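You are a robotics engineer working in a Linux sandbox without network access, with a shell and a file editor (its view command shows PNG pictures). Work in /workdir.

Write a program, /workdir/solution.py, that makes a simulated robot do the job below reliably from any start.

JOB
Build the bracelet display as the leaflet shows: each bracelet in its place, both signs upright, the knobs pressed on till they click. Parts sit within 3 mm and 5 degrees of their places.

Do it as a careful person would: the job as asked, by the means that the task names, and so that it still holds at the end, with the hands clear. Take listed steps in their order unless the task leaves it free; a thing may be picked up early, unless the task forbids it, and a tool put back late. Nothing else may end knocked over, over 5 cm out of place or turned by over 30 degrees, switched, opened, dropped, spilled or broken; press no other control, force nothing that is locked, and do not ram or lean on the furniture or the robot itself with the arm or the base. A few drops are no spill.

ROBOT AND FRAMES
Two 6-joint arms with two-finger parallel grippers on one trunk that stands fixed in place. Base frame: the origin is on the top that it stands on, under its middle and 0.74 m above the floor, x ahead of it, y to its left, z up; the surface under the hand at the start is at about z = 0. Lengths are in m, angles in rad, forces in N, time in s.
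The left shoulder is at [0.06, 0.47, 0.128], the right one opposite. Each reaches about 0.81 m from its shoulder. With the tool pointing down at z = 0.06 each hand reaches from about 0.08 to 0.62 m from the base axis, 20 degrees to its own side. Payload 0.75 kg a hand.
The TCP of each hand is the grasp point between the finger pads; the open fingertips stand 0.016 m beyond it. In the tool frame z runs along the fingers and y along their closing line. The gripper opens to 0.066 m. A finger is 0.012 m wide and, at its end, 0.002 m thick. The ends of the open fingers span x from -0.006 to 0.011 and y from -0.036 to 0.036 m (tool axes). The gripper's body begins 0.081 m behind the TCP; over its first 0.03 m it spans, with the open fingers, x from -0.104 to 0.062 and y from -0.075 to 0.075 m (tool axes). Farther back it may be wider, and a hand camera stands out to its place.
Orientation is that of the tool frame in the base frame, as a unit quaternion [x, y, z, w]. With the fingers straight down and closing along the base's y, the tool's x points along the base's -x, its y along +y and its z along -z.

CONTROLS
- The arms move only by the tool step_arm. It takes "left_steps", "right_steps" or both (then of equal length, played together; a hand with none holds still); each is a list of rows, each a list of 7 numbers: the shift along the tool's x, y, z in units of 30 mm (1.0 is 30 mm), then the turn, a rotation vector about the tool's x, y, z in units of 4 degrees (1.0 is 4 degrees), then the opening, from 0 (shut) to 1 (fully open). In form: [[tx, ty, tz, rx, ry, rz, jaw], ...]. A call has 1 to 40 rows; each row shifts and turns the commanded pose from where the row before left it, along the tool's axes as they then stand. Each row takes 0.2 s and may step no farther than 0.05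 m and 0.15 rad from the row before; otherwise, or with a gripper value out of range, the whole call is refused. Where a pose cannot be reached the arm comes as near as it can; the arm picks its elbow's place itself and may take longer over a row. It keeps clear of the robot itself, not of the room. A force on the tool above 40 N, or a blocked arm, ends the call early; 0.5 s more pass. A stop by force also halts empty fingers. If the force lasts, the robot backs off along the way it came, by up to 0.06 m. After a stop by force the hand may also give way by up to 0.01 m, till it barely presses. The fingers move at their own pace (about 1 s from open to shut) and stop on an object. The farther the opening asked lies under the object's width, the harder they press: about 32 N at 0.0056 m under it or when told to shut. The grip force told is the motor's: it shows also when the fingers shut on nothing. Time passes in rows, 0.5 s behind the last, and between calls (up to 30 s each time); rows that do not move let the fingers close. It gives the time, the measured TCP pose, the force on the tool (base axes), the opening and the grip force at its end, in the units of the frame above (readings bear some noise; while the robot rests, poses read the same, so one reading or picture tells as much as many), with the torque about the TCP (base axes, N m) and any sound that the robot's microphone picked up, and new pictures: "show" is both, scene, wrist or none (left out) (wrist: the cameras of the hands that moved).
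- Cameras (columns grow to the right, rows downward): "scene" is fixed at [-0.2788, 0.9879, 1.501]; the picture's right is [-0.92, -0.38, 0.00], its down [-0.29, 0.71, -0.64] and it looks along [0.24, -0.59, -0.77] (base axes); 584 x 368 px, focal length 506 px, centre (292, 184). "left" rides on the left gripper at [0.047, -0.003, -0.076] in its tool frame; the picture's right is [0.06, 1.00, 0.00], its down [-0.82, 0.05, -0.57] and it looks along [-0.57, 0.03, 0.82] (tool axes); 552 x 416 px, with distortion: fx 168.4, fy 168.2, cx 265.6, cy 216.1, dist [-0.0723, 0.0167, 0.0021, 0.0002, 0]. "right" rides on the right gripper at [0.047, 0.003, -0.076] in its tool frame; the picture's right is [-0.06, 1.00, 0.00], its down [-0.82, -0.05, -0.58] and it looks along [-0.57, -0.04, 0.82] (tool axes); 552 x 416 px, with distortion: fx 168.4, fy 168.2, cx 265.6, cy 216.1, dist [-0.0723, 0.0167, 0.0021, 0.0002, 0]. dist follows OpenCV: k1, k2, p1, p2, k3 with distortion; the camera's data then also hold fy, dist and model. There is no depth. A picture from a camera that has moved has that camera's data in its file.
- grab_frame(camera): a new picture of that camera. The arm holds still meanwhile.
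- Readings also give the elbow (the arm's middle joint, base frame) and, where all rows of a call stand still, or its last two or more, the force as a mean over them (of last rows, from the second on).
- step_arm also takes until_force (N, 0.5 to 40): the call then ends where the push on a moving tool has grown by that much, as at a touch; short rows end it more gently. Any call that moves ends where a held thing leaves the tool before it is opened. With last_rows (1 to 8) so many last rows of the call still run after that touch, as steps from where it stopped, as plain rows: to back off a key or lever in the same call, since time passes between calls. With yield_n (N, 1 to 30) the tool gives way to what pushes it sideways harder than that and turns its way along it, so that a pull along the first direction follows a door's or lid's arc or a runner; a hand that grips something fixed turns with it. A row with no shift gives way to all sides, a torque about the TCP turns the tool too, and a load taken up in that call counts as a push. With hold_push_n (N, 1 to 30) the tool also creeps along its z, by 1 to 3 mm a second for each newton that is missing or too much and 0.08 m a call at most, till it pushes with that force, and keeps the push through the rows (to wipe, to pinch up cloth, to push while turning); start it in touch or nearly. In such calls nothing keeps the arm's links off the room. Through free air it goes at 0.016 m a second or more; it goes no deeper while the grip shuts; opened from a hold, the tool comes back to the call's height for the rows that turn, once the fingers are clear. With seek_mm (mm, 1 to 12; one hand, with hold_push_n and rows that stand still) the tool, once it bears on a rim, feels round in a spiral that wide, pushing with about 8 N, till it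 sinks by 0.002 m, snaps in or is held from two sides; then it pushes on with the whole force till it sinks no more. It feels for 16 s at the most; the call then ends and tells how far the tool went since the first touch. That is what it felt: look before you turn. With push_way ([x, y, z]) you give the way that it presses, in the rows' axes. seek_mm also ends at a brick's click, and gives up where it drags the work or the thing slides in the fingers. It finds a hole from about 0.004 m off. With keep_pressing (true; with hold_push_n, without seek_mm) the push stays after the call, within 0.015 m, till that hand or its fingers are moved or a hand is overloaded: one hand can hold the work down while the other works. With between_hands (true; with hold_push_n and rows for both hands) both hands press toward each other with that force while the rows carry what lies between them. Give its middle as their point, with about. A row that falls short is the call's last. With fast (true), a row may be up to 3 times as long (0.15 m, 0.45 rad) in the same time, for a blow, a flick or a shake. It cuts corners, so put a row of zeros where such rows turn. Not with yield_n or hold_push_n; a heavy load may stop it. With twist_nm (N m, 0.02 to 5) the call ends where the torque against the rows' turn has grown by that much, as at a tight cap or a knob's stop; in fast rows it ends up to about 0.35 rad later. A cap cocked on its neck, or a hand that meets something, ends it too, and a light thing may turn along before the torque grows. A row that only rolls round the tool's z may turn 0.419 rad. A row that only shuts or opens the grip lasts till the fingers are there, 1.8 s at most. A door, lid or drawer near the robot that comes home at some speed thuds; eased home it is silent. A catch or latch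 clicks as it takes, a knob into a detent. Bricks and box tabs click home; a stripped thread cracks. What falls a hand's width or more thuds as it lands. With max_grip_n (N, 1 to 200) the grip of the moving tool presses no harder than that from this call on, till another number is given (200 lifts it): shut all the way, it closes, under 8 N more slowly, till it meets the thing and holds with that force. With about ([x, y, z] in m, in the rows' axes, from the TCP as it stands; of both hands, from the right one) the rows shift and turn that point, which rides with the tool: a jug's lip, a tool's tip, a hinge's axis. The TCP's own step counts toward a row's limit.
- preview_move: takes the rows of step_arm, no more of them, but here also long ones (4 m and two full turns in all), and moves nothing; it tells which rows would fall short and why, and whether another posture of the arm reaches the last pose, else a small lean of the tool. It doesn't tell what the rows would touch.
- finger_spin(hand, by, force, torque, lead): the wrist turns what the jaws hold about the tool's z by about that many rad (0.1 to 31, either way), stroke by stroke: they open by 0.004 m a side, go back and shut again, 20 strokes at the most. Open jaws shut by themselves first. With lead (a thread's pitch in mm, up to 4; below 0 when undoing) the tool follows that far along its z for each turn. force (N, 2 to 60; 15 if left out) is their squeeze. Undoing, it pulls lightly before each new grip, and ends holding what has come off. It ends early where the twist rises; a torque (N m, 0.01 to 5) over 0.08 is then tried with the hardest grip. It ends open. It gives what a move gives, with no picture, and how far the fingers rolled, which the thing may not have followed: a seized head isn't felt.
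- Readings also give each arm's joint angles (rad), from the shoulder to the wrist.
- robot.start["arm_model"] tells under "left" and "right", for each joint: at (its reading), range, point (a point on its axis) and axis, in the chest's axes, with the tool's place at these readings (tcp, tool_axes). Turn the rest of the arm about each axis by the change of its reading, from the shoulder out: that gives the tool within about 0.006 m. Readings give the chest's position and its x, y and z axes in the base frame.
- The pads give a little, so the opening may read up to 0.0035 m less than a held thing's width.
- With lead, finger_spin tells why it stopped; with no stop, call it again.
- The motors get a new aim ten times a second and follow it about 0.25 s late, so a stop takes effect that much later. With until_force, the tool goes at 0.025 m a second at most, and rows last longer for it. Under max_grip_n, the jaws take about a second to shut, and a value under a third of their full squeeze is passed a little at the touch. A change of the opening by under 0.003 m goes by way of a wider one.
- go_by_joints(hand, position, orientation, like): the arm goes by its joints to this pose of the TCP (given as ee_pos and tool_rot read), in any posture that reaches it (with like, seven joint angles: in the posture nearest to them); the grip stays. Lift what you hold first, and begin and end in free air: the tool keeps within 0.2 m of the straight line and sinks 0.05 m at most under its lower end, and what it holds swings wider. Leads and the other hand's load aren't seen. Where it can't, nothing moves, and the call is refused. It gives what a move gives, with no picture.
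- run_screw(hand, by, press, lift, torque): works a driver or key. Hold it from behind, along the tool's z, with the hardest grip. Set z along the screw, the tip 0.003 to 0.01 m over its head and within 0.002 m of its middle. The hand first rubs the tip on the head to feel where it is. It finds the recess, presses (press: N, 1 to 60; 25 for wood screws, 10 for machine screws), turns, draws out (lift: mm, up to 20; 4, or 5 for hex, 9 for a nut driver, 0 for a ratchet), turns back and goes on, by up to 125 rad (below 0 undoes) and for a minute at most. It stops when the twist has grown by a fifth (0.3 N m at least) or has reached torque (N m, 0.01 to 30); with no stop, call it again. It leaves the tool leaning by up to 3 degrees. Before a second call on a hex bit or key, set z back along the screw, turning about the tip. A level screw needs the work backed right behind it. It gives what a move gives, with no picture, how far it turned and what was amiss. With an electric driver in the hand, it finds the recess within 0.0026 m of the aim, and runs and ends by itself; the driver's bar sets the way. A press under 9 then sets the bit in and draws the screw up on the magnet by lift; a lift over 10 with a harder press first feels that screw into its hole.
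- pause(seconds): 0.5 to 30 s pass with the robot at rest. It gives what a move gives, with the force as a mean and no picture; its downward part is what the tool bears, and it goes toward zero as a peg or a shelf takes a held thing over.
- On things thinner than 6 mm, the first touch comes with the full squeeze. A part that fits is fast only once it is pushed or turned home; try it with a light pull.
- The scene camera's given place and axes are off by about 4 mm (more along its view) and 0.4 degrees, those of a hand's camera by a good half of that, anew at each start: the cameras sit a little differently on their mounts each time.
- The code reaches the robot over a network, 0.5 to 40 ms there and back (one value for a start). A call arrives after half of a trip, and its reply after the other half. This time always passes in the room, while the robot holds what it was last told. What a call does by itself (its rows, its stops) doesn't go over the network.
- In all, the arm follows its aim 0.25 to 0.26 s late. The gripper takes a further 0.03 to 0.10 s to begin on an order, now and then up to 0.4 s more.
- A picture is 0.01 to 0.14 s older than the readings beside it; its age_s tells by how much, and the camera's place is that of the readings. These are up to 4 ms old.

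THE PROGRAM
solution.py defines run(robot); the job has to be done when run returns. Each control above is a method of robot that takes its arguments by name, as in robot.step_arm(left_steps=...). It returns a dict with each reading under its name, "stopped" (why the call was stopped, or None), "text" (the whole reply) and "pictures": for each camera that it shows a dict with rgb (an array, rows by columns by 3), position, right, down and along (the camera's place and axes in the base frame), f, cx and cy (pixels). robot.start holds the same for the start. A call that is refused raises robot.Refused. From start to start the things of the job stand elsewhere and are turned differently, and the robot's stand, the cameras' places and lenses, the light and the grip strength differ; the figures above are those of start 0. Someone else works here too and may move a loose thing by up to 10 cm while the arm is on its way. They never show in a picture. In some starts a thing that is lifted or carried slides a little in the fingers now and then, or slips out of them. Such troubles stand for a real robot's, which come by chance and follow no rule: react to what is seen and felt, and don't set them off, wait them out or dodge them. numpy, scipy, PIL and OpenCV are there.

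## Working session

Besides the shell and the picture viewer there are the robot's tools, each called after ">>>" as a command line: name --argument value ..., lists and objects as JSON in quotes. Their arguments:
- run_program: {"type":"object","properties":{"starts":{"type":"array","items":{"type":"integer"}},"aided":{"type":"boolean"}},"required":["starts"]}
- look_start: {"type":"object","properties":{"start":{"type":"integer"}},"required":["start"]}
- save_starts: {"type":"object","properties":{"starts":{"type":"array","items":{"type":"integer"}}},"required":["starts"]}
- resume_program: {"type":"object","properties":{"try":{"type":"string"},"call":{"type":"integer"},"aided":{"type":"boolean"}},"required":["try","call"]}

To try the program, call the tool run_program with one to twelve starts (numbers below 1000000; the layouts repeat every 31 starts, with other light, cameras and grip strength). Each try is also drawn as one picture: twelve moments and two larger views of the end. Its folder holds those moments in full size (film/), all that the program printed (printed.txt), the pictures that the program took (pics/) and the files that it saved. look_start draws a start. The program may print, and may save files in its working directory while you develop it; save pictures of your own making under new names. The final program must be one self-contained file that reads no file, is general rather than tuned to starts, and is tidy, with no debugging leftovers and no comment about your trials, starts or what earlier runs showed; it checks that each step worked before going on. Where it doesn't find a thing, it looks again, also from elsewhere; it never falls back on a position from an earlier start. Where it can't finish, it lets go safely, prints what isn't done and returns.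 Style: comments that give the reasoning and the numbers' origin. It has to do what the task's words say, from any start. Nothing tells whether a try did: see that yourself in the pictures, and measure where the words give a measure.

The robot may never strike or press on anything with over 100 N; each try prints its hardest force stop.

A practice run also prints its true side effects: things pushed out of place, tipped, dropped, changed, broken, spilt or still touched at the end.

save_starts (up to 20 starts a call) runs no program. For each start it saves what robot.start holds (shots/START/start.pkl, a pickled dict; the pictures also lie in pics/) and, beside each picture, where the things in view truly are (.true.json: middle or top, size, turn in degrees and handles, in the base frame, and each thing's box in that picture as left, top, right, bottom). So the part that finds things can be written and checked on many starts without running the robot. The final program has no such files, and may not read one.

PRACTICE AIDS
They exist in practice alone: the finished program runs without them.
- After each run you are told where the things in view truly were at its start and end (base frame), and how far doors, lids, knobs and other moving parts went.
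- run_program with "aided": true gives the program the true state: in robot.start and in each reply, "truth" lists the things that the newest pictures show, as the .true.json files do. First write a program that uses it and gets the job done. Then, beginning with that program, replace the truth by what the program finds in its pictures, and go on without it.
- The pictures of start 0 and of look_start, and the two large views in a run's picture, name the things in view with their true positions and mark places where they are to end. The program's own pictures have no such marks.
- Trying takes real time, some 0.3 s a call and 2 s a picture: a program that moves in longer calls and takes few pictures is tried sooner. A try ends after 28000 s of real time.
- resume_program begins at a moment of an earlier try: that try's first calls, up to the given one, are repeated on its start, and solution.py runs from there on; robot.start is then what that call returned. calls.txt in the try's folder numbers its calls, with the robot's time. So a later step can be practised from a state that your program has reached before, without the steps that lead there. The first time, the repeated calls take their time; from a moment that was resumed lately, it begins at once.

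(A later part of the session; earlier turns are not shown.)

>>> run_program --starts '[250,251,252,253,254,255,256,257,258,259,260,261]'

```text
start 250: the program ran to its end; ended at 718 s after 599 calls; force stops 0; side effects: none; picture: runs/047_start250/film.png
truly, at the start (base frame, m): display base middle [0.36, -0.08, 0.022], turned -90.0 degrees; display roll middle [0.366, 0.209, 0.049], turned 172.0 degrees; display roll middle [0.475, -0.104, 0.049], turned 64.0 degrees; purple bracelet middle [0.074, -0.25, 0.009], turned 64.0 degrees; teal bracelet middle [0.17, 0.088, 0.009], turned 51.0 degrees; pink bracelet middle [0.187, -0.211, 0.009], turned -85.0 degrees; yellow bracelet middle [0.499, 0.211, 0.009], turned -175.0 degrees; white bracelet middle [0.422, 0.104, 0.009], turned -105.0 degrees; grey bracelet middle [0.34, -0.269, 0.009], turned 3.0 degrees; top bar middle [0.15, -0.103, 0.019], turned -17.0 degrees; header sign middle [0.27, -0.388, 0.035], turned -102.0 degrees; price sign middle [0.212, -0.376, 0.03], turned -102.0 degrees; brass knob middle [0.305, 0.244, 0.011], turned -178.0 degrees; brass knob middle [0.192, 0.194, 0.011], turned 84.0 degrees; bar rest middle [0.184, -0.059, 0.006], turned -69.0 degrees; hand crank middle [0.404, 0.32, 0.031], turned -180.0 degrees
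truly, at the end (base frame, m): display base middle [0.36, -0.08, 0.022], turned -90.0 degrees; display roll middle [0.374, -0.018, 0.071], turned -175.0 degrees; display roll middle [0.374, -0.142, 0.071], turned 57.0 degrees; purple bracelet middle [0.371, -0.019, 0.031], turned -155.0 degrees; teal bracelet middle [0.371, -0.14, 0.031], turned 155.0 degrees; pink bracelet middle [0.371, -0.018, 0.049], turned -180.0 degrees; yellow bracelet middle [0.371, -0.142, 0.049], turned 180.0 degrees; white bracelet middle [0.371, -0.018, 0.067], turned 154.0 degrees; grey bracelet middle [0.372, -0.143, 0.067], turned -155.0 degrees; top bar middle [0.374, -0.079, 0.11], turned -90.0 degrees; header sign middle [0.374, -0.079, 0.135], turned 90.0 degrees; price sign middle [0.316, -0.08, 0.042], turned 90.0 degrees; brass knob middle [0.374, -0.018, 0.121], turned -74.0 degrees; brass knob middle [0.374, -0.142, 0.121], turned 84.0 degrees; sign holder middle [0.241, -0.382, 0.01], turned -102.0 degrees; cover plate middle [0.26, 0.397, 0.013], turned -90.0 degrees
brass knob: it isn't where it was
The display is built.

start 251: the program ran to its end; ended at 1262 s after 1041 calls; force stops 3, the hardest at 51 N; side effects: none; picture: runs/047_start251/film.png
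truly, at the start (base frame, m): display base middle [0.329, -0.089, 0.022], turned -84.0 degrees; display roll middle [0.222, 0.217, 0.049], turned -112.0 degrees; display roll middle [0.396, -0.26, 0.049], turned -112.0 degrees; purple bracelet middle [0.331, -0.434, 0.009], turned -174.0 degrees; teal bracelet middle [0.078, 0.119, 0.009], turned -17.0 degrees; pink bracelet middle [0.052, -0.219, 0.009], turned -169.0 degrees; yellow bracelet middle [0.422, 0.236, 0.009], turned 167.0 degrees; white bracelet middle [0.184, 0.094, 0.009], turned -127.0 degrees; grey bracelet middle [0.21, -0.285, 0.009], turned 164.0 degrees; top bar middle [0.153, -0.136, 0.022], turned -169.0 degrees; header sign middle [0.239, -0.398, 0.035], turned -66.0 degrees; price sign middle [0.185, -0.423, 0.03], turned -66.0 degrees; brass knob middle [0.1, 0.024, 0.011], turned -13.0 degrees; brass knob middle [0.143, 0.004, 0.011], turned 83.0 degrees; leaflet middle [0.581, -0.116, 0.133], turned -89.0 degrees; bar rest middle [0.164, -0.091, 0.006], turned -92.0 degrees
truly, at the end (base frame, m): display base middle [0.329, -0.088, 0.022], turned -84.0 degrees; display roll middle [0.336, -0.025, 0.071], turned -83.0 degrees; display roll middle [0.349, -0.149, 0.071], turned -117.0 degrees; purple bracelet middle [0.334, -0.026, 0.031], turned -149.0 degrees; teal bracelet middle [0.346, -0.146, 0.031], turned 162.0 degrees; pink bracelet middle [0.333, -0.025, 0.049], turned -173.0 degrees; yellow bracelet middle [0.347, -0.148, 0.049], turned -174.0 degrees; white bracelet middle [0.332, -0.025, 0.067], turned 161.0 degrees; grey bracelet middle [0.347, -0.15, 0.067], turned -149.0 degrees; top bar middle [0.343, -0.087, 0.11], turned -84.0 degrees; header sign middle [0.237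, -0.398, 0.035], turned -66.0 degrees; price sign middle [0.181, -0.424, 0.03], turned -66.0 degrees; brass knob middle [0.336, -0.025, 0.121], turned -74.0 degrees; brass knob middle [0.349, -0.149, 0.121], turned 30.0 degrees; cord hook middle [0.34, 0.475, 0.029], turned -90.0 degrees; cord hook middle [0.34, 0.425, 0.029], turned -90.0 degrees
purple bracelet: the fingers are held up
brass knob: it isn't where it was
brass knob: it doesn't go into its place
brass knob: it doesn't go into its place
price sign: stopped in row 5 (right hand): the force on the tool passed its limit at 40 N (the readings are from after the stop); the commanded pose is now the measured one
price sign: stopped in row 3 (right hand): the force on the tool passed its limit at 49 N (the readings are from after the stop); the commanded pose is now the measured one
price sign: stopped in row 3 (right hand): the force on the tool passed its limit at 51 N (the readings are from after the stop); the commanded pose is now the measured one
price sign: it isn't where it was
price sign: it isn't where it was
price sign: it isn't where it was
price sign: it isn't where it was
price sign: it isn't where it was
price sign: it isn't where it was
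price sign: it isn't where it was
price sign: it isn't where it was
price sign: it isn't where it was
price sign: it isn't where it was
price sign: it isn't where it was
price sign: it isn't where it was
price sign: it isn't where it was
price sign: it isn't where it was
price sign: it isn't where it was
price sign: it isn't where it was
price sign: it isn't where it was
price sign: it isn't where it was
price sign: it isn't where it was
price sign: it isn't where it was
price sign: it isn't where it was
Giving up: the price sign won't go into its place.
Not done: price sign, header sign

start 252: the program ran to its end; ended at 703 s after 624 calls; force stops 0; side effects: none; picture: runs/047_start252/film.png
truly, at the start (base frame, m): display base middle [0.36, -0.08, 0.022], turned -90.0 degrees; display roll middle [0.449, 0.222, 0.049], turned -43.0 degrees; display roll middle [0.502, -0.41, 0.049], turned 95.0 degrees; purple bracelet middle [0.405, -0.41, 0.009], turned 94.0 degrees; teal bracelet middle [0.215, 0.06, 0.009], turned 73.0 degrees; pink bracelet middle [0.411, -0.256, 0.009], turned -167.0 degrees; yellow bracelet middle [0.463, 0.102, 0.009], turned 123.0 degrees; white bracelet middle [0.136, 0.208, 0.009], turned 43.0 degrees; grey bracelet middle [0.21, -0.206, 0.009], turned 23.0 degrees; top bar middle [0.474, -0.105, 0.01], turned 71.0 degrees; header sign middle [0.297, -0.384, 0.035], turned -79.0 degrees; price sign middle [0.238, -0.396, 0.03], turned -79.0 degrees; brass knob middle [0.322, 0.139, 0.011], turned 57.0 degrees; brass knob middle [0.134, 0.028, 0.011], turned -180.0 degrees; sign holder middle [0.267, -0.39, 0.01], turned -79.0 degrees; bar rest middle [0.21, -0.08, 0.006], turned -90.0 degrees
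truly, at the end (base frame, m): display base middle [0.36, -0.08, 0.022], turned -90.0 degrees; display roll middle [0.374, -0.018, 0.071], turned -44.0 degrees; display roll middle [0.374, -0.142, 0.071], turned 88.0 degrees; purple bracelet middle [0.371, -0.019, 0.031], turned -155.0 degrees; teal bracelet middle [0.371, -0.14, 0.031], turned 155.0 degrees; pink bracelet middle [0.371, -0.018, 0.049], turned 179.0 degrees; yellow bracelet middle [0.371, -0.142, 0.049], turned 180.0 degrees; white bracelet middle [0.372, -0.016, 0.067], turned 155.0 degrees; grey bracelet middle [0.372, -0.143, 0.067], turned -155.0 degrees; top bar middle [0.374, -0.079, 0.11], turned 90.0 degrees; header sign middle [0.373, -0.079, 0.135], turned 90.0 degrees; price sign middle [0.316, -0.08, 0.042], turned 90.0 degrees; brass knob middle [0.374, -0.018, 0.121], turned 106.0 degrees; brass knob middle [0.374, -0.142, 0.121], turned 119.0 degrees; sign holder middle [0.267, -0.39, 0.01], turned -79.0 degrees; cover plate middle [0.26, 0.397, 0.013], turned -90.0 degrees
The display is built.

start 253: the program ran to its end; ended at 769 s after 657 calls; force stops 2, the hardest at 48 N; side effects: none; picture: runs/047_start253/film.png
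truly, at the start (base frame, m): display base middle [0.299, -0.08, 0.022], turned -92.0 degrees; display roll middle [0.491, 0.248, 0.049], turned 133.0 degrees; display roll middle [0.416, -0.114, 0.049], turned 60.0 degrees; purple bracelet middle [0.031, -0.245, 0.009], turned 112.0 degrees; teal bracelet middle [0.161, -0.195, 0.009], turned -133.0 degrees; pink bracelet middle [0.349, -0.329, 0.009], turned -142.0 degrees; yellow bracelet middle [0.386, 0.15, 0.009], turned 24.0 degrees; white bracelet middle [0.137, 0.075, 0.009], turned 112.0 degrees; grey bracelet middle [0.382, -0.463, 0.009], turned -118.0 degrees; top bar middle [0.111, 0.211, 0.01], turned 41.0 degrees; header sign middle [0.233, -0.345, 0.035], turned -99.0 degrees; price sign middle [0.174, -0.335, 0.03], turned -99.0 degrees; brass knob middle [0.081, -0.01, 0.011], turned -74.0 degrees; brass knob middle [0.409, -0.045, 0.011], turned 46.0 degrees; hand crank middle [0.354, 0.32, 0.031], turned -180.0 degrees; bar rest middle [0.16, -0.08, 0.006], turned -90.0 degrees
truly, at the end (base frame, m): display base middle [0.299, -0.08, 0.022], turned -92.0 degrees; display roll middle [0.316, -0.019, 0.071], turned 70.0 degrees; display roll middle [0.31, -0.143, 0.071], turned 66.0 degrees; purple bracelet middle [0.311, -0.02, 0.031], turned -157.0 degrees; teal bracelet middle [0.308, -0.141, 0.031], turned 153.0 degrees; pink bracelet middle [0.313, -0.019, 0.049], turned 178.0 degrees; yellow bracelet middle [0.308, -0.143, 0.049], turned 177.0 degrees; white bracelet middle [0.314, -0.018, 0.067], turned 152.0 degrees; grey bracelet middle [0.308, -0.143, 0.067], turned -157.0 degrees; top bar middle [0.313, -0.08, 0.11], turned -92.0 degrees; header sign middle [0.313, -0.079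, 0.135], turned 88.0 degrees; price sign middle [0.255, -0.078, 0.042], turned 88.0 degrees; brass knob middle [0.316, -0.019, 0.121], turned -137.0 degrees; brass knob middle [0.31, -0.143, 0.121], turned 36.0 degrees; cord hook middle [0.34, 0.425, 0.029], turned -90.0 degrees; cord hook middle [0.34, 0.475, 0.029], turned -90.0 degrees
purple bracelet: it isn't where it was
top bar: stopped in row 1 (left hand): the force on the tool passed its limit at 41 N (the readings are from after the stop); the commanded pose is now the measured one
top bar: stopped in row 1 (left hand): the force on the tool passed its limit at 48 N (the readings are from after the stop); the commanded pose is now the measured one
The display is built.

start 254: the program ran to its end; ended at 824 s after 736 calls; force stops 0; side effects: none; picture: runs/047_start254/film.png
truly, at the start (base frame, m): display base middle [0.385, -0.048, 0.022], turned -125.0 degrees; display roll middle [0.492, 0.243, 0.049], turned 49.0 degrees; display roll middle [0.412, -0.464, 0.049], turned -138.0 degrees; purple bracelet middle [0.054, -0.173, 0.009], turned 36.0 degrees; teal bracelet middle [0.104, 0.254, 0.009], turned -94.0 degrees; pink bracelet middle [0.464, -0.29, 0.009], turned -7.0 degrees; yellow bracelet middle [0.331, 0.159, 0.009], turned -12.0 degrees; white bracelet middle [0.228, 0.163, 0.009], turned 92.0 degrees; grey bracelet middle [0.289, -0.264, 0.009], turned 105.0 degrees; top bar middle [0.105, 0.075, 0.01], turned -98.0 degrees; header sign middle [0.203, -0.357, 0.035], turned -82.0 degrees; brass knob middle [0.449, 0.143, 0.011], turned 46.0 degrees; brass knob middle [0.133, -0.047, 0.011], turned 96.0 degrees; hand crank middle [0.404, 0.32, 0.031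], turned -180.0 degrees; cord hook middle [0.39, 0.375, 0.029], turned -90.0 degrees; sign holder middle [0.173, -0.361, 0.01], turned -82.0 degrees
truly, at the end (base frame, m): display base middle [0.385, -0.048, 0.022], turned -126.0 degrees; display roll middle [0.432, -0.006, 0.071], turned 12.0 degrees; display roll middle [0.36, -0.107, 0.071], turned -174.0 degrees; purple bracelet middle [0.428, -0.005, 0.031], turned 170.0 degrees; teal bracelet middle [0.359, -0.103, 0.031], turned 121.0 degrees; pink bracelet middle [0.43, -0.004, 0.049], turned 144.0 degrees; yellow bracelet middle [0.357, -0.105, 0.049], turned 144.0 degrees; white bracelet middle [0.43, -0.003, 0.067], turned 118.0 degrees; grey bracelet middle [0.357, -0.106, 0.067], turned 170.0 degrees; top bar middle [0.397, -0.056, 0.11], turned -125.0 degrees; header sign middle [0.396, -0.056, 0.135], turned 55.0 degrees; price sign middle [0.349, -0.022, 0.042], turned 55.0 degrees; brass knob middle [0.432, -0.006, 0.121], turned 72.0 degrees; brass knob middle [0.36, -0.107, 0.121], turned 61.0 degrees; cover plate middle [0.26, 0.397, 0.013], turned -90.0 degrees; cord hook middle [0.39, 0.425, 0.029], turned -90.0 degrees
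The display is built.

start 255: the program ran to its end; ended at 870 s after 766 calls; force stops 0; side effects: none; picture: runs/047_start255/film.png
truly, at the start (base frame, m): display base middle [0.406, -0.085, 0.022], turned -107.0 degrees; display roll middle [0.496, 0.262, 0.049], turned -56.0 degrees; display roll middle [0.274, -0.476, 0.049], turned 51.0 degrees; purple bracelet middle [0.247, -0.192, 0.009], turned 24.0 degrees; teal bracelet middle [0.202, 0.159, 0.009], turned 90.0 degrees; pink bracelet middle [0.446, -0.402, 0.009], turned -76.0 degrees; yellow bracelet middle [0.435, 0.162, 0.009], turned -9.0 degrees; white bracelet middle [0.322, 0.149, 0.009], turned 44.0 degrees; grey bracelet middle [0.418, -0.302, 0.009], turned 162.0 degrees; top bar middle [0.187, -0.008, 0.016], turned -3.0 degrees; header sign middle [0.241, -0.363, 0.035], turned -95.0 degrees; price sign middle [0.181, -0.358, 0.03], turned -95.0 degrees; brass knob middle [0.483, 0.083, 0.011], turned 172.0 degrees; brass knob middle [0.126, 0.164, 0.011], turned 38.0 degrees; hand crank middle [0.404, 0.32, 0.031], turned -180.0 degrees; bar rest middle [0.199, -0.074, 0.006], turned -105.0 degrees
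truly, at the end (base frame, m): display base middle [0.406, -0.085, 0.022], turned -107.0 degrees; display roll middle [0.438, -0.03, 0.071], turned -28.0 degrees; display roll middle [0.401, -0.148, 0.071], turned 33.0 degrees; purple bracelet middle [0.434, -0.03, 0.031], turned -173.0 degrees; teal bracelet middle [0.4, -0.146, 0.031], turned 137.0 degrees; pink bracelet middle [0.436, -0.029, 0.049], turned 163.0 degrees; yellow bracelet middle [0.399, -0.148, 0.049], turned 163.0 degrees; white bracelet middle [0.436, -0.029, 0.067], turned 138.0 degrees; grey bracelet middle [0.399, -0.149, 0.067], turned -172.0 degrees; top bar middle [0.42, -0.089, 0.11], turned 73.0 degrees; header sign middle [0.42, -0.088, 0.135], turned 73.0 degrees; price sign middle [0.365, -0.071, 0.042], turned 73.0 degrees; brass knob middle [0.401, -0.148, 0.121], turned 159.0 degrees; brass knob middle [0.438, -0.03, 0.121], turned 19.0 degrees; cover plate middle [0.26, 0.397, 0.013], turned -90.0 degrees; sign holder middle [0.209, -0.361, 0.01], turned -95.0 degrees
top bar: the fingers are held up
The display is built.

start 256: the program ran to its end; ended at 763 s after 645 calls; force stops 0; side effects: none; picture: runs/047_start256/film.png
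truly, at the start (base frame, m): display base middle [0.402, -0.116, 0.022], turned -112.0 degrees; display roll middle [0.357, 0.2, 0.049], turned -88.0 degrees; display roll middle [0.04, -0.311, 0.049], turned -103.0 degrees; purple bracelet middle [0.111, -0.165, 0.009], turned 67.0 degrees; teal bracelet middle [0.108, 0.062, 0.009], turned -84.0 degrees; pink bracelet middle [0.548, -0.337, 0.009], turned 33.0 degrees; yellow bracelet middle [0.338, 0.095, 0.009], turned -166.0 degrees; white bracelet middle [0.231, 0.087, 0.009], turned 56.0 degrees; grey bracelet middle [0.329, -0.363, 0.009], turned 162.0 degrees; top bar middle [0.181, -0.056, 0.017], turned -174.0 degrees; header sign middle [0.211, -0.289, 0.035], turned -89.0 degrees; price sign middle [0.151, -0.29, 0.03], turned -89.0 degrees; brass knob middle [0.387, 0.273, 0.011], turned 82.0 degrees; brass knob middle [0.127, 0.134, 0.011], turned 70.0 degrees; hand crank middle [0.404, 0.32, 0.031], turned -180.0 degrees; bar rest middle [0.21, -0.08, 0.006], turned -90.0 degrees
truly, at the end (base frame, m): display base middle [0.403, -0.117, 0.022], turned -112.0 degrees; display roll middle [0.44, -0.065, 0.071], turned -61.0 degrees; display roll middle [0.392, -0.179, 0.071], turned -90.0 degrees; purple bracelet middle [0.437, -0.064, 0.031], turned -177.0 degrees; teal bracelet middle [0.39, -0.176, 0.031], turned 133.0 degrees; pink bracelet middle [0.437, -0.064, 0.049], turned 158.0 degrees; yellow bracelet middle [0.391, -0.178, 0.049], turned 157.0 degrees; white bracelet middle [0.438, -0.061, 0.067], turned 133.0 degrees; grey bracelet middle [0.39, -0.179, 0.067], turned -177.0 degrees; top bar middle [0.416, -0.122, 0.11], turned -112.0 degrees; header sign middle [0.416, -0.121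, 0.135], turned 68.0 degrees; price sign middle [0.362, -0.101, 0.042], turned 68.0 degrees; brass knob middle [0.44, -0.065, 0.121], turned -78.0 degrees; brass knob middle [0.392, -0.179, 0.121], turned 51.0 degrees; cover plate middle [0.26, 0.397, 0.013], turned -90.0 degrees; cord hook middle [0.39, 0.425, 0.029], turned -90.0 degrees
teal bracelet: it isn't where it was
The display is built.

start 257: the program ran to its end; ended at 873 s after 788 calls; force stops 0; side effects: none; picture: runs/047_start257/film.png
truly, at the start (base frame, m): display base middle [0.354, -0.078, 0.022], turned -90.0 degrees; display roll middle [0.469, -0.036, 0.049], turned -99.0 degrees; display roll middle [0.354, -0.291, 0.049], turned -13.0 degrees; purple bracelet middle [0.064, -0.234, 0.009], turned 154.0 degrees; teal bracelet middle [0.156, 0.083, 0.009], turned -148.0 degrees; pink bracelet middle [0.473, -0.183, 0.009], turned -88.0 degrees; yellow bracelet middle [0.02, 0.143, 0.009], turned 149.0 degrees; white bracelet middle [0.299, 0.179, 0.009], turned -116.0 degrees; grey bracelet middle [0.193, -0.447, 0.009], turned 105.0 degrees; top bar middle [0.185, -0.119, 0.017], turned 158.0 degrees; header sign middle [0.262, -0.264, 0.035], turned -101.0 degrees; price sign middle [0.203, -0.253, 0.03], turned -101.0 degrees; brass knob middle [0.426, 0.123, 0.011], turned -74.0 degrees; brass knob middle [0.414, 0.243, 0.011], turned -84.0 degrees; sign holder middle [0.232, -0.258, 0.01], turned -101.0 degrees; bar rest middle [0.226, -0.103, 0.006], turned -87.0 degrees
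truly, at the end (base frame, m): display base middle [0.355, -0.078, 0.022], turned -89.0 degrees; display roll middle [0.368, -0.016, 0.071], turned -90.0 degrees; display roll middle [0.37, -0.139, 0.071], turned -12.0 degrees; purple bracelet middle [0.366, -0.018, 0.031], turned -154.0 degrees; teal bracelet middle [0.367, -0.138, 0.031], turned 156.0 degrees; pink bracelet middle [0.365, -0.016, 0.049], turned -179.0 degrees; yellow bracelet middle [0.366, -0.14, 0.049], turned -179.0 degrees; white bracelet middle [0.365, -0.016, 0.067], turned 155.0 degrees; grey bracelet middle [0.367, -0.141, 0.067], turned -154.0 degrees; top bar middle [0.369, -0.077, 0.11], turned 91.0 degrees; header sign middle [0.369, -0.076, 0.135], turned 91.0 degrees; price sign middle [0.311, -0.079, 0.042], turned 91.0 degrees; brass knob middle [0.37, -0.139, 0.121], turned -43.0 degrees; brass knob middle [0.368, -0.016, 0.121], turned 126.0 degrees; cover plate middle [0.26, 0.397, 0.013], turned -90.0 degrees; cord hook middle [0.39, 0.475, 0.029], turned -90.0 degrees
The display is built.

start 258: the program ran to its end; ended at 917 s after 798 calls; force stops 0; side effects: none; picture: runs/047_start258/film.png
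truly, at the start (base frame, m): display base middle [0.393, -0.067, 0.022], turned 1.0 degrees; display roll middle [0.467, 0.248, 0.049], turned -164.0 degrees; display roll middle [0.446, -0.357, 0.049], turned -96.0 degrees; purple bracelet middle [0.088, -0.33, 0.009], turned 113.0 degrees; teal bracelet middle [0.203, 0.084, 0.009], turned -43.0 degrees; pink bracelet middle [0.376, -0.207, 0.009], turned -46.0 degrees; yellow bracelet middle [0.467, 0.096, 0.009], turned -96.0 degrees; white bracelet middle [0.357, 0.101, 0.009], turned -128.0 degrees; grey bracelet middle [0.364, -0.341, 0.009], turned -66.0 degrees; top bar middle [0.161, -0.102, 0.01], turned -91.0 degrees; header sign middle [0.268, -0.303, 0.035], turned -93.0 degrees; price sign middle [0.208, -0.3, 0.03], turned -93.0 degrees; brass knob middle [0.137, 0.257, 0.011], turned -119.0 degrees; brass knob middle [0.256, 0.179, 0.011], turned 55.0 degrees; hand crank middle [0.404, 0.32, 0.031], turned -180.0 degrees; bar rest middle [0.21, -0.08, 0.006], turned -90.0 degrees
truly, at the end (base frame, m): display base middle [0.39, -0.073, 0.022], turned -1.0 degrees; display roll middle [0.452, -0.059, 0.071], turned 103.0 degrees; display roll middle [0.328, -0.058, 0.071], turned -2.0 degrees; purple bracelet middle [0.33, -0.061, 0.031], turned -64.0 degrees; teal bracelet middle [0.45, -0.062, 0.031], turned -115.0 degrees; pink bracelet middle [0.328, -0.061, 0.049], turned -91.0 degrees; yellow bracelet middle [0.452, -0.062, 0.049], turned -90.0 degrees; white bracelet middle [0.328, -0.059, 0.067], turned -115.0 degrees; grey bracelet middle [0.454, -0.062, 0.067], turned -66.0 degrees; top bar middle [0.39, -0.058, 0.11], turned -1.0 degrees; header sign middle [0.39, -0.058, 0.135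], turned 179.0 degrees; price sign middle [0.39, -0.117, 0.042], turned 179.0 degrees; brass knob middle [0.452, -0.059, 0.121], turned 61.0 degrees; brass knob middle [0.328, -0.058, 0.121], turned 165.0 degrees; cover plate middle [0.26, 0.397, 0.013], turned -90.0 degrees; cord hook middle [0.39, 0.425, 0.029], turned -90.0 degrees
top bar: a pose is out of reach
top bar: no grasp is in reach and clear
The display is built.

start 259: the program ran to its end; ended at 650 s after 554 calls; force stops 0; side effects: none; picture: runs/047_start259/film.png
truly, at the start (base frame, m): display base middle [0.36, -0.13, 0.022], turned -90.0 degrees; display roll middle [0.464, -0.139, 0.049], turned -11.0 degrees; display roll middle [0.328, -0.32, 0.049], turned -158.0 degrees; purple bracelet middle [0.14, -0.248, 0.009], turned 109.0 degrees; teal bracelet middle [0.385, 0.147, 0.009], turned 125.0 degrees; pink bracelet middle [0.403, -0.319, 0.009], turned 93.0 degrees; yellow bracelet middle [0.257, 0.059, 0.009], turned 34.0 degrees; white bracelet middle [0.081, -0.131, 0.009], turned -169.0 degrees; grey bracelet middle [0.393, -0.462, 0.009], turned 151.0 degrees; top bar middle [0.21, -0.13, 0.022], turned -90.0 degrees; header sign middle [0.244, -0.402, 0.035], turned -100.0 degrees; price sign middle [0.185, -0.392, 0.03], turned -100.0 degrees; brass knob middle [0.461, 0.006, 0.011], turned -18.0 degrees; brass knob middle [0.268, -0.051, 0.011], turned 6.0 degrees; bar rest middle [0.21, -0.13, 0.006], turned -90.0 degrees; leaflet middle [0.609, -0.135, 0.133], turned -88.0 degrees
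truly, at the end (base frame, m): display base middle [0.36, -0.13, 0.022], turned -90.0 degrees; display roll middle [0.374, -0.068, 0.071], turned -14.0 degrees; display roll middle [0.374, -0.192, 0.071], turned -165.0 degrees; purple bracelet middle [0.371, -0.069, 0.031], turned -155.0 degrees; teal bracelet middle [0.372, -0.192, 0.031], turned 154.0 degrees; pink bracelet middle [0.371, -0.068, 0.049], turned 180.0 degrees; yellow bracelet middle [0.371, -0.192, 0.049], turned -178.0 degrees; white bracelet middle [0.371, -0.067, 0.067], turned 155.0 degrees; grey bracelet middle [0.371, -0.194, 0.067], turned -154.0 degrees; top bar middle [0.373, -0.129, 0.11], turned -90.0 degrees; header sign middle [0.373, -0.129, 0.135], turned 90.0 degrees; price sign middle [0.316, -0.13, 0.042], turned 90.0 degrees; brass knob middle [0.374, -0.068, 0.121], turned -18.0 degrees; brass knob middle [0.374, -0.192, 0.121], turned 33.0 degrees; sign holder middle [0.215, -0.397, 0.01], turned -100.0 degrees; cord hook middle [0.39, 0.425, 0.029], turned -90.0 degrees
The display is built.

start 260: the program ran to its end; ended at 788 s after 654 calls; force stops 0; side effects: none; picture: runs/047_start260/film.png
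truly, at the start (base frame, m): display base middle [0.378, -0.14, 0.022], turned -175.0 degrees; display roll middle [0.073, -0.117, 0.049], turned -176.0 degrees; display roll middle [0.197, -0.459, 0.049], turned 99.0 degrees; purple bracelet middle [0.096, -0.336, 0.009], turned -167.0 degrees; teal bracelet middle [0.261, 0.015, 0.009], turned -107.0 degrees; pink bracelet middle [0.373, -0.289, 0.009], turned -48.0 degrees; yellow bracelet middle [0.448, 0.002, 0.009], turned 70.0 degrees; white bracelet middle [0.512, 0.114, 0.009], turned 97.0 degrees; grey bracelet middle [0.378, -0.48, 0.009], turned -19.0 degrees; top bar middle [0.12, 0.081, 0.01], turned -12.0 degrees; header sign middle [0.261, -0.359, 0.035], turned -96.0 degrees; price sign middle [0.201, -0.353, 0.03], turned -96.0 degrees; brass knob middle [0.336, 0.071, 0.011], turned 74.0 degrees; brass knob middle [0.334, 0.005, 0.011], turned -162.0 degrees; hand crank middle [0.404, 0.22, 0.031], turned -180.0 degrees; sign holder middle [0.231, -0.356, 0.01], turned -96.0 degrees
truly, at the end (base frame, m): display base middle [0.378, -0.14, 0.022], turned -175.0 degrees; display roll middle [0.441, -0.149, 0.071], turned 96.0 degrees; display roll middle [0.317, -0.159, 0.071], turned 11.0 degrees; purple bracelet middle [0.44, -0.146, 0.031], turned 119.0 degrees; teal bracelet middle [0.318, -0.156, 0.031], turned 69.0 degrees; pink bracelet middle [0.441, -0.147, 0.049], turned 95.0 degrees; yellow bracelet middle [0.317, -0.156, 0.049], turned 94.0 degrees; white bracelet middle [0.442, -0.145, 0.067], turned 70.0 degrees; grey bracelet middle [0.315, -0.156, 0.067], turned 121.0 degrees; top bar middle [0.38, -0.154, 0.11], turned -176.0 degrees; header sign middle [0.379, -0.154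, 0.135], turned 5.0 degrees; price sign middle [0.374, -0.096, 0.042], turned 4.0 degrees; brass knob middle [0.441, -0.149, 0.121], turned 24.0 degrees; brass knob middle [0.317, -0.159, 0.121], turned 148.0 degrees; sign holder middle [0.231, -0.356, 0.01], turned -96.0 degrees; twister base middle [0.315, 0.54, 0.029], turned -90.0 degrees
The display is built.

start 261: the program ran to its end; ended at 771 s after 650 calls; force stops 0; side effects: none; picture: runs/047_start261/film.png
truly, at the start (base frame, m): display base middle [0.376, -0.083, 0.022], turned -90.0 degrees; display roll middle [0.156, 0.245, 0.049], turned 173.0 degrees; display roll middle [0.451, -0.396, 0.049], turned 126.0 degrees; purple bracelet middle [0.06, -0.249, 0.009], turned 1.0 degrees; teal bracelet middle [0.138, 0.058, 0.009], turned -118.0 degrees; pink bracelet middle [0.449, -0.267, 0.009], turned 178.0 degrees; yellow bracelet middle [0.427, 0.12, 0.009], turned -4.0 degrees; white bracelet middle [0.312, 0.115, 0.009], turned 26.0 degrees; grey bracelet middle [0.325, -0.267, 0.009], turned 31.0 degrees; top bar middle [0.121, -0.108, 0.01], turned -120.0 degrees; header sign middle [0.259, -0.375, 0.035], turned -70.0 degrees; price sign middle [0.203, -0.396, 0.03], turned -70.0 degrees; brass knob middle [0.427, 0.254, 0.011], turned 4.0 degrees; brass knob middle [0.276, 0.217, 0.011], turned -139.0 degrees; bar rest middle [0.188, -0.153, 0.006], turned -61.0 degrees; hand crank middle [0.404, 0.32, 0.031], turned -180.0 degrees
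truly, at the end (base frame, m): display base middle [0.375, -0.083, 0.022], turned -90.0 degrees; display roll middle [0.389, -0.021, 0.071], turned -163.0 degrees; display roll middle [0.389, -0.145, 0.071], turned 126.0 degrees; purple bracelet middle [0.388, -0.022, 0.031], turned -155.0 degrees; teal bracelet middle [0.386, -0.144, 0.031], turned 154.0 degrees; pink bracelet middle [0.387, -0.022, 0.049], turned 180.0 degrees; yellow bracelet middle [0.386, -0.145, 0.049], turned 180.0 degrees; white bracelet middle [0.386, -0.02, 0.067], turned 155.0 degrees; grey bracelet middle [0.386, -0.147, 0.067], turned -156.0 degrees; top bar middle [0.389, -0.083, 0.11], turned -91.0 degrees; header sign middle [0.389, -0.082, 0.135], turned 89.0 degrees; price sign middle [0.331, -0.082, 0.042], turned 89.0 degrees; brass knob middle [0.389, -0.021, 0.121], turned -146.0 degrees; brass knob middle [0.389, -0.145, 0.121], turned -126.0 degrees; sign holder middle [0.229, -0.386, 0.01], turned -70.0 degrees; cover plate middle [0.26, 0.397, 0.013], turned -90.0 degrees
The display is built.
```

```bash
cd /workdir && python3 dev/judge.py <<'E'
250|360 -80 -90|374 -18 374 -142|371 -19 -155 371 -140 155 371 -18 -180 371 -142 180 371 -18 154 372 -143 -155|374 -79|374 -79 135 90|316 -80 42 90
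252|360 -80 -90|374 -18 374 -142|371 -19 -155 371 -140 155 371 -18 179 371 -142 180 372 -16 155 372 -143 -155|374 -79|373 -79 135 90|316 -80 42 90
253|299 -80 -92|316 -19 310 -143|311 -20 -157 308 -141 153 313 -19 178 308 -143 177 314 -18 152 308 -143 -157|313 -80|313 -79 135 88|255 -78 42 88
254|385 -48 -126|432 -6 360 -107|428 -5 170 359 -103 121 430 -4 144 357 -105 144 430 -3 118 357 -106 170|397 -56|396 -56 135 55|349 -22 42 55
255|406 -85 -107|438 -30 401 -148|434 -30 -173 400 -146 137 436 -29 163 399 -148 163 436 -29 138 399 -149 -172|420 -89|420 -88 135 73|365 -71 42 73
256|403 -117 -112|440 -65 392 -179|437 -64 -177 390 -176 133 437 -64 158 391 -178 157 438 -61 133 390 -179 -177|416 -122|416 -121 135 68|362 -101 42 68
257|355 -78 -89|368 -16 370 -139|366 -18 -154 367 -138 156 365 -16 -179 366 -140 -179 365 -16 155 367 -141 -154|369 -77|369 -76 135 91|311 -79 42 91
258|390 -73 -1|328 -58 452 -59|330 -61 -64 450 -62 -115 328 -61 -91 452 -62 -90 328 -59 -115 454 -62 -66|390 -58|390 -58 135 179|390 -117 42 179
259|360 -130 -90|374 -68 374 -192|371 -69 -155 372 -192 154 371 -68 180 371 -192 -178 371 -67 155 371 -194 -154|373 -129|373 -129 135 90|316 -130 42 90
260|378 -140 -175|441 -149 317 -159|440 -146 119 318 -156 69 441 -147 95 317 -156 94 442 -145 70 315 -156 121|380 -154|379 -154 135 5|374 -96 42 4
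261|375 -83 -90|389 -21 389 -145|388 -22 -155 386 -144 154 387 -22 180 386 -145 180 386 -20 155 386 -147 -156|389 -83|389 -82 135 89|331 -82 42 89
E
ls runs/047_start251 runs/047_start251/pics | head -30; ls runs/047_start251/pics | wc -l; wc -l runs/047_start251/calls.txt
```

```text
250 ok   rings 0.4/0 0.8/0 0.0/0 0.0/0 1.3/-1 0.8/0 | rolls,bar,head,price 0.0/0 0.0/0 1.0/0 1.0/0 0.5/0
252 ok   rings 0.4/0 0.8/0 0.1/-1 0.0/0 1.0/0 0.8/0 | rolls,bar,head,price 0.0/0 0.0/0 1.0/0 1.4/0 0.5/0
253 ok   rings 1.8/0 0.4/0 0.5/0 0.7/-1 1.3/-1 1.0/0 | rolls,bar,head,price 1.0/0 1.0/0 0.5/0 1.5/0 0.7/0
254 ok   rings 1.5/1 1.3/2 0.3/0 0.5/0 1.0/-1 0.2/1 | rolls,bar,head,price 0.8/0 0.6/0 0.7/0 0.4/1 0.2/1
255 ok   rings 0.8/-1 1.1/-1 1.1/0 1.0/0 1.2/0 0.9/0 | rolls,bar,head,price 0.5/0 0.5/0 0.6/0 1.3/0 1.8/0
256 ok   rings 1.1/0 1.2/0 0.3/0 1.4/-1 1.7/0 0.8/0 | rolls,bar,head,price 0.8/0 1.1/0 0.2/0 1.2/0 0.7/0
257 ok   rings 1.1/0 0.3/0 0.1/0 1.2/0 1.4/-1 0.5/0 | rolls,bar,head,price 0.2/0 0.8/0 0.8/0 1.8/0 0.5/0
258 ok   rings 0.7/2 0.9/1 0.1/0 0.6/1 2.0/1 0.7/0 | rolls,bar,head,price 0.3/0 1.1/0 1.0/0 1.0/0 0.9/0
259 ok   rings 0.4/0 1.5/-1 0.0/0 0.1/2 0.4/0 0.7/1 | rolls,bar,head,price 0.0/0 0.0/0 1.4/0 1.4/0 0.5/0
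260 ok   rings 0.5/-1 0.5/-1 1.2/0 0.2/-1 1.0/0 0.9/1 | rolls,bar,head,price 0.5/0 0.6/0 0.8/0 0.2/0 0.4/-1
261 ok   rings 1.7/0 0.4/-1 1.4/0 0.0/0 0.4/0 0.8/-1 | rolls,bar,head,price 0.0/0 0.0/0 0.0/0 1.0/-1 1.1/-1
runs/047_start251:
calls.txt
film
film.png
pics
printed.txt
solution.py

runs/047_start251/pics:
000_left.json
000_left.png
000_right.json
000_right.png
000_scene.json
000_scene.png
006_right.json
006_right.png
008_right.json
008_right.png
011_right.json
011_right.png
013_right.json
013_right.png
016_right.json
016_right.png
018_right.json
018_right.png
021_right.json
021_right.png
023_right.json
428
1041 runs/047_start251/calls.txt
```

View /workdir/runs/047_start251/film.png

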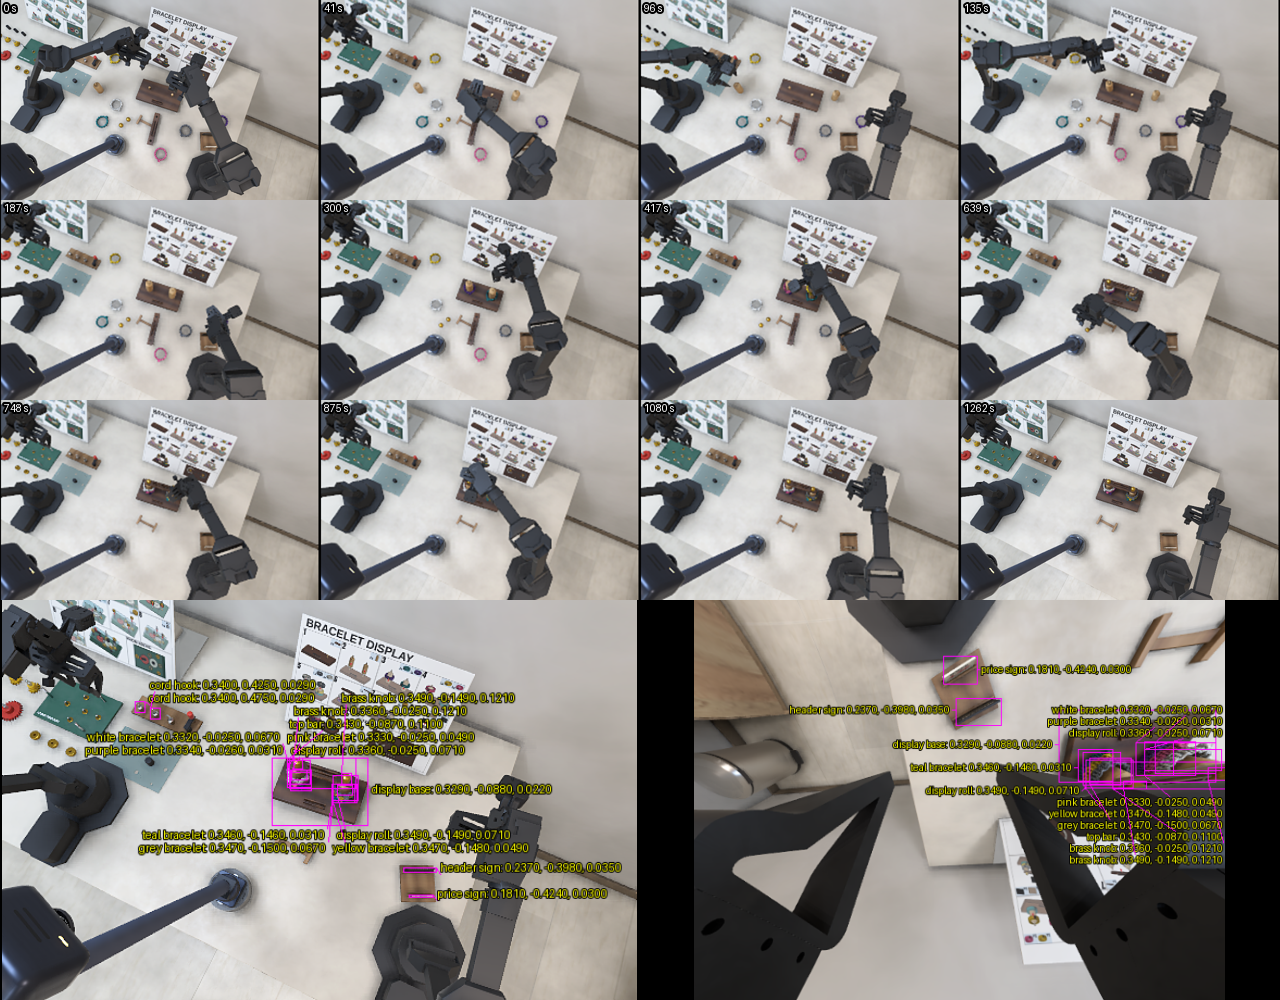

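```bash
cd /workdir; grep -n -i 'stop' runs/047_start251/calls.txt | cut -c1-250 | head; head -3 runs/047_start251/calls.txt | cut -c1-250; echo; grep -n -i 'stop' runs/047_start253/calls.txt | cut -c1-250 | head; cat runs/047_start251/pics/023_right.json | head -c 900
```

```text
1 0.8 s go_by_joints
2 4.7 s step_arm
3 5.5 s go_by_joints

{"position": [0.3259, -0.0946, 0.2408], "right": [-0.788, 0.6151, 0.0283], "down": [0.5182, 0.6377, 0.5699], "along": [0.3326, 0.4637, -0.8212], "f": 168.4, "cx": 265.6, "cy": 216.1, "fy": 168.2, "dist": [-0.0723, 0.0167, 0.0021, 0.0002, 0], "model": "radial", "age_s": 0.117}
```

```bash
cd /workdir && cat src/50_world.py
```

```text
# ------------------------------------------------------------------ keeping clear

class World:
    """The things that have been found, the clutter that is left over, and ways for the arms between them."""

    MARGIN = 25 * MM      # a hand under way strays from its path by up to half of this
    TRUNK = [Solid(0, 50, radius=55), Solid(0, 100, radius=35), Solid(0, 900, radius=25, x=-5)]
    FOOT = [Solid(0, 30, radius=105), Solid(0, 160, radius=50)]      # of an arm

    def __init__(self, arms):
        self.arms, self.things, self.clutter, self.not_bare = arms, [], None, None

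    def known(self, *but):
        return [thing for thing in self.things if thing.pose is not None and thing not in but]

    def carve(self, views):
        """Clutter is the space up to 6 cm high which no picture shows to be bare table or a known thing. That misses what is low
        and thin, like the bar's rest; so just over the table, the pictures that show a spot vote on whether it is bare."""
        table, low = grid(*WORK_AREA, 0.01).reshape(-1, 3), grid(*WORK_AREA, 5 * MM).reshape(-1, 3) + 6 * MM * UP
        points = np.vstack([table + z * UP for z in np.arange(0.005, 0.06, 0.01)])
        free, seen = np.zeros((2, len(points)), bool)
        votes = np.zeros(len(low))
        for view in views:
            pixels, covered = view.project(points), view.covered(self.known())
            shown = view.shows(pixels)
            strange = cv2.erode(np.uint8(TABLE.map(view) < 0.3) & (covered == 0), np.ones((3, 3), np.uint8))
            free |= shown & (view.read(strange, pixels) == 0)
            seen |= shown
            pixels = view.project(low)
            votes += view.shows(pixels, covered) * np.where(view.read(TABLE.map(view, shade=1), pixels) > 0.3, 1, -1.1)
        standing = np.logical_and.accumulate((seen & ~free).reshape(-1, len(table))).ravel()
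        self.clutter = cKDTree(np.vstack([points[standing], low[votes < 0], [0, 0, -1]]))
        self.not_bare = cKDTree(np.vstack([points[standing], low[votes <= 0]]))      # also what the parts hide

    def gaps(self, arm, joints, opening, load=None, but=(), at_work=False):
        """For each posture, the distance that the arm keeps from each obstacle; the last is the table.

        At work the fingers move slowly and are meant to come close, so their distances count up to fourfold.
        """
        hand, forearm, upper = arm.balls(joints, opening, load)
        both = np.concatenate([hand, forearm], -2)
        low, high = both[..., :2].reshape(-1, 2).min(0), both[..., :2].reshape(-1, 2).max(0)

        weights = np.ones(both.shape[-2])
        if at_work:
            weights[:2 * len(FINGER_BALLS)] = np.tile(np.interp(FINGER_BALLS[:, 2] / MM, [-60, -20, 12], [1.5, 2, 4]), 2)

        def to_solids(solids, pose, balls=both):
            distances = np.min([solid.distance(pose, balls[..., :3]) for solid in solids], 0) - balls[..., 3]
            return (distances * weights[:balls.shape[-2]]).min(-1)

        def to_balls(others, balls):
            a, b = balls[..., None, :], others[..., None, :, :]
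            return (np.linalg.norm(a[..., :3] - b[..., :3], axis=-1) - a[..., 3] - b[..., 3]).min((-1, -2))

        def doubtful(gap):
            """What is only surmised is avoided, but bars the way only from 4 cm deep on."""
            return 5 * MM + np.where(gap > 0, gap, gap / 8)

        # The robot keeps these balls off a point of the arm's foot: there preview_move begins to refuse.
        guard = np.array([(0, side * (opening / MM / 2 + 4), -38, 151) for side in (-1, 1)] + [(-11, 0, -108, 182)]) * MM
        gaps = [to_balls(np.array([[*arm.shoulder[:2], 35 * MM, 0]]), moved(arm.tool(joints), guard)),
                to_balls(upper[..., 1:, :], hand), to_solids(self.TRUNK, np.eye(4)),
                to_solids(self.FOOT, shift(*arm.shoulder[:2]), hand)]
        if not at_work:      # before an arm sets to work, the other one makes way
            other, = (a for a in self.arms if a is not arm)
            gaps.append(to_balls(np.vstack(other.balls(other.joints, other.opening))[::3], both[..., ::2, :]) - 0.04)
        for thing in self.known(*but):
            if isinstance(thing, Leaflet):      # other cards may stand in a row with it
                wall = -apply(inverse(thing.pose @ turn(1, Leaflet.LEAN)), both[..., :3])[..., 0] - both[..., 3]
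                wall = np.maximum(wall.clip(-0.01 if at_work else 3 * MM), both[..., 2] - 0.3)      # it never bars the way
                gaps += [to_solids(thing.solids, thing.pose), doubtful(wall.min(-1))]
            elif np.linalg.norm(thing.pose[:2, 3] - thing.pose[:2, 3].clip(low, high)) < 0.2:
                gaps.append(to_solids(thing.solids, thing.pose))
        if self.clutter is not None:
            distances = self.clutter.query(hand[..., :3], distance_upper_bound=0.08)[0].clip(0, 1) - hand[..., 3] - 5 * MM
            gaps.append(doubtful(np.maximum(distances, distances * weights[:hand.shape[-2]]).min(-1)))
        return np.stack(gaps + [(hand[..., 2] - hand[..., 3]).min(-1)], -1)

    def cost(self, arm, poses, opening, but=()):
        """How ill each tool pose suits the arm: 0 with room all round, infinite out of reach or in a collision."""
        joints, room = arm.solve(poses)
        room, cost = np.where(poses[..., 2, 2] < 0, room, -1), np.full(room.shape, np.inf)      # the fingers never point up
        if (room > 0).any():
            gaps = self.gaps(arm, joints[room > 0], opening, None, but, True)
            crowding = sum(weight * (np.maximum(1 - gaps[:, :-1] / near, 0) ** 2).sum(-1)
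                           for weight, near in ((4, self.MARGIN), (10, 8 * MM)))
            cost[room > 0] = np.where(gaps.min(-1) > 0, crowding + np.maximum(1 - room[room > 0] / 0.3, 0) ** 2, np.inf)
        return cost

    def hides(self, points, eyes):
        """For each eye, whether a thing stands between it and one of the points."""
        rays = np.linspace(points[:, None], eyes, 40)[4:]      # their first 2 cm or so lie in the thing that is looked at
        return np.any([solid.distance(thing.pose, rays) < 2 * MM for thing in self.known() for solid in thing.solids], (0, 1, 2))

    def route(self, arm, goal):
        """Joint angles to pass through: straight if that is clear, else with both ends raised, and drawn in if need be."""
        load = None if arm.part is None else moved(arm.held, np.vstack([solid.balls() for solid in arm.part.solids]))
        best, best_lack = None, np.inf
        ways = [(0, 0)] + [(height, inwards) for inwards in (0, 0.06, 0.12) for height in (0.04, 0.08, 0.13, 0.19)]
        for height, inwards in ways:
            corners = [arm.joints] + [arm.raised(end, height, inwards) for end in (arm.joints, goal) if height] + [goal]
            path = np.vstack([np.linspace(a, b, int(np.abs(b - a) @ [25, 25, 20, 10, 10, 6]) + 2)      # a posture every 2 cm or so
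                              for a, b in zip(corners, corners[1:])])
            gaps = self.gaps(arm, path, arm.opening, load, [arm.part])
            # Near its ends the way may be as narrow as they are.
            tips = arm.tool(path)[:, :3, 3]
            wanted = np.minimum(*(gaps[end] + 0.3 * np.linalg.norm(tips - tips[end], axis=1)[:, None] for end in (0, -1)))
            lacks = (np.minimum(wanted, self.MARGIN) - gaps).max(0).clip(0)
            lack = np.linalg.norm(lacks)
            if lack < best_lack - 1 * MM and lacks.max() < 18 * MM:
                best, best_lack = corners[1:], lack
            if lack < 3 * MM:
                break
        if best is None:
            raise Interrupted("no clear way")
        return best

    def free_spots(self, thing, pose=np.eye(4), count=10):
        """Places on the table with room for the thing in this pose, above all those between the arms."""
        spots = grid((0.1, -0.36), (0.5, 0.22), 0.02).reshape(-1, 3) + 8 * MM * UP
        fixed = [(solid, shift(*arm.shoulder[:2])) for arm in self.arms for solid in self.FOOT] + [(self.TRUNK[0], np.eye(4))]
        solids = fixed + [(solid, other.pose) for other in self.known(thing) for solid in other.solids]
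        room = np.min([solid.distance(pose, spots) for solid, pose in solids] + [self.not_bare.query(spots)[0]], 0)
        room -= np.linalg.norm(apply(pose, np.vstack(thing.hull()))[:, :2], axis=1).max()
        merit = np.where(room > 10 * MM, np.minimum(room, 0.05) - 0.15 * np.abs(spots[:, 1]), -np.inf)
        for _ in range(count):
            if merit.max() > -np.inf:
                spot = spots[merit.argmax()]
                merit[np.linalg.norm(spots - spot, axis=1) < 0.07] = -np.inf
                yield spot[:2]


# ------------------------------------------------------------------ choosing arm and grasp

class Move:
    """One carry: the arm takes the part with this grip, at this yaw and lean, to the goal. That is a pose on the table or,
    if the part is to be fitted into something, one in the base's axes."""

    def __init__(self, cost, hand, index, goal, fitted, final):
        self.cost, (self.arm, self.grip), self.index, self.goal, self.fitted, self.final = cost, hand, index, goal, fitted, final
        self.grasp, self.approach = self.grip.grasps[index], self.grip.approaches[index]


def plan(world, part, base):
    """The next move towards the part's place. Its first grip is the best; the others are for awkward cases."""
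    if part.fallen():
        return tipping_move(world, part)
    move = cheapest_move(world, part, base, part.grips[:1])
    if move.cost > 6 and len(part.grips) > 1:
        move = cheapest_move(world, part, base, part.grips)
    return move


def grasp_costs(world, part, hand, pose, rise=None, among=...):
    """For each of the grip's grasps, or those among them, how ill it suits the arm with the part at this pose, and above that."""
    (arm, grip), up = hand, rise or part.rise(hand[1])
    stops = [(1, 0, grip.grasps), (0.3, up / 2, grip.approaches), (0.15, up, grip.approaches), (0.15, up, grip.grasps)]
    return sum(weight * world.cost(arm, shift(z=z) @ pose @ poses[among], grip.opening, [part]) for weight, z, poses in stops)


def taking_costs(world, part, hand):
    costs = grasp_costs(world, part, hand, part.pose)
    for tried, index in part.failed:
        if tried == hand:
            costs[index] += 1.5
    return costs


def tipping_move(world, part):
    """A part that has fallen over is stood up on the table, a quarter turn at a time. If no hand can come at it low enough
    for that, it is first carried to where one can. The fingers open less only if it has rolled up against something."""
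    hands = list(itertools.product(world.arms, part.tipping))
    spots = list(world.free_spots(part, part.falls[0], 6)) or [part.pose[:2, 3]]
    standing = np.array([flat(*spot, yaw) for spot in spots for yaw in YAWS[::2]])[:, None]
    goals, rest, moves = np.vstack([standing] + [standing @ fall for fall in part.falls]), [np.zeros(len(standing))], []
    for k, fall in enumerate(part.falls):      # what the next quarter turn would cost from there, and 6 for each one to come
        among = [12, 0], [2 * k, 2 * k + 1]
        rest.append(np.min([grasp_costs(world, part, hand, standing @ fall, among=among).min(1) for hand in hands], 0) + 6 * (k + 1))
    for hand in hands:
        takes = taking_costs(world, part, hand) + 8 * part.tipping.index(hand[1])
        among = takes.argmin(0), np.arange(len(TIPPING))      # the best yaw for each lean
        total = takes[among] + grasp_costs(world, part, hand, goals, among=among) + np.concatenate(rest)[:, None]
        goal, lean = np.unravel_index(total.argmin(), total.shape)
        moves.append(Move(total.min(), hand, (among[0][lean], lean), goals[goal, 0], False, False))
    return min(moves, key=lambda move: move.cost)


def cheapest_move(world, part, base, grips):
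    """If no arm can well take the part to its place in one carry, it is first set down where the rest is easy."""
    hands = list(itertools.product(world.arms, grips))

    def costs(pose, rise=None):
        return {hand: grasp_costs(world, part, hand, pose, rise) for hand in hands}

    def carry(hand, take, put, turn_steps):
        """The cheapest grasp where the part is turned by so many steps of YAWS: its cost and its index."""
        total = take + np.roll(put, -turn_steps, 0) + hand[1].dislike
        return total.min(), np.unravel_index(total.argmin(), total.shape)

    takes, puts = {hand: taking_costs(world, part, hand) for hand in hands}, costs(base @ part.place, part.depth + 20 * MM)
    moves = [Move(cost, hand, index, part.place @ turn(2, YAWS[k]), True, True)
             for hand in hands for k in part.turns for cost, index in [carry(hand, takes[hand], puts[hand], k)]]
    if min(move.cost for move in moves) > min(map(np.min, takes.values())) + min(map(np.min, puts.values())) + 3:
        fitted = part.slots is not None
        for stop in part.slots if fitted else [flat(*spot) for spot in world.free_spots(part)]:
            there = costs(base @ stop if fitted else stop)
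            for k in part.turns if fitted else range(len(YAWS)):
                rest = min(carry(hand, np.roll(there[hand], -k, 0), puts[hand], j)[0] for hand in hands for j in part.turns)
                moves += [Move(cost + rest + 2.5, hand, index, stop @ turn(2, YAWS[k]), fitted, False)
                          for hand in hands for cost, index in [carry(hand, takes[hand], there[hand], k)]]
    return min(moves, key=lambda move: move.cost)
```

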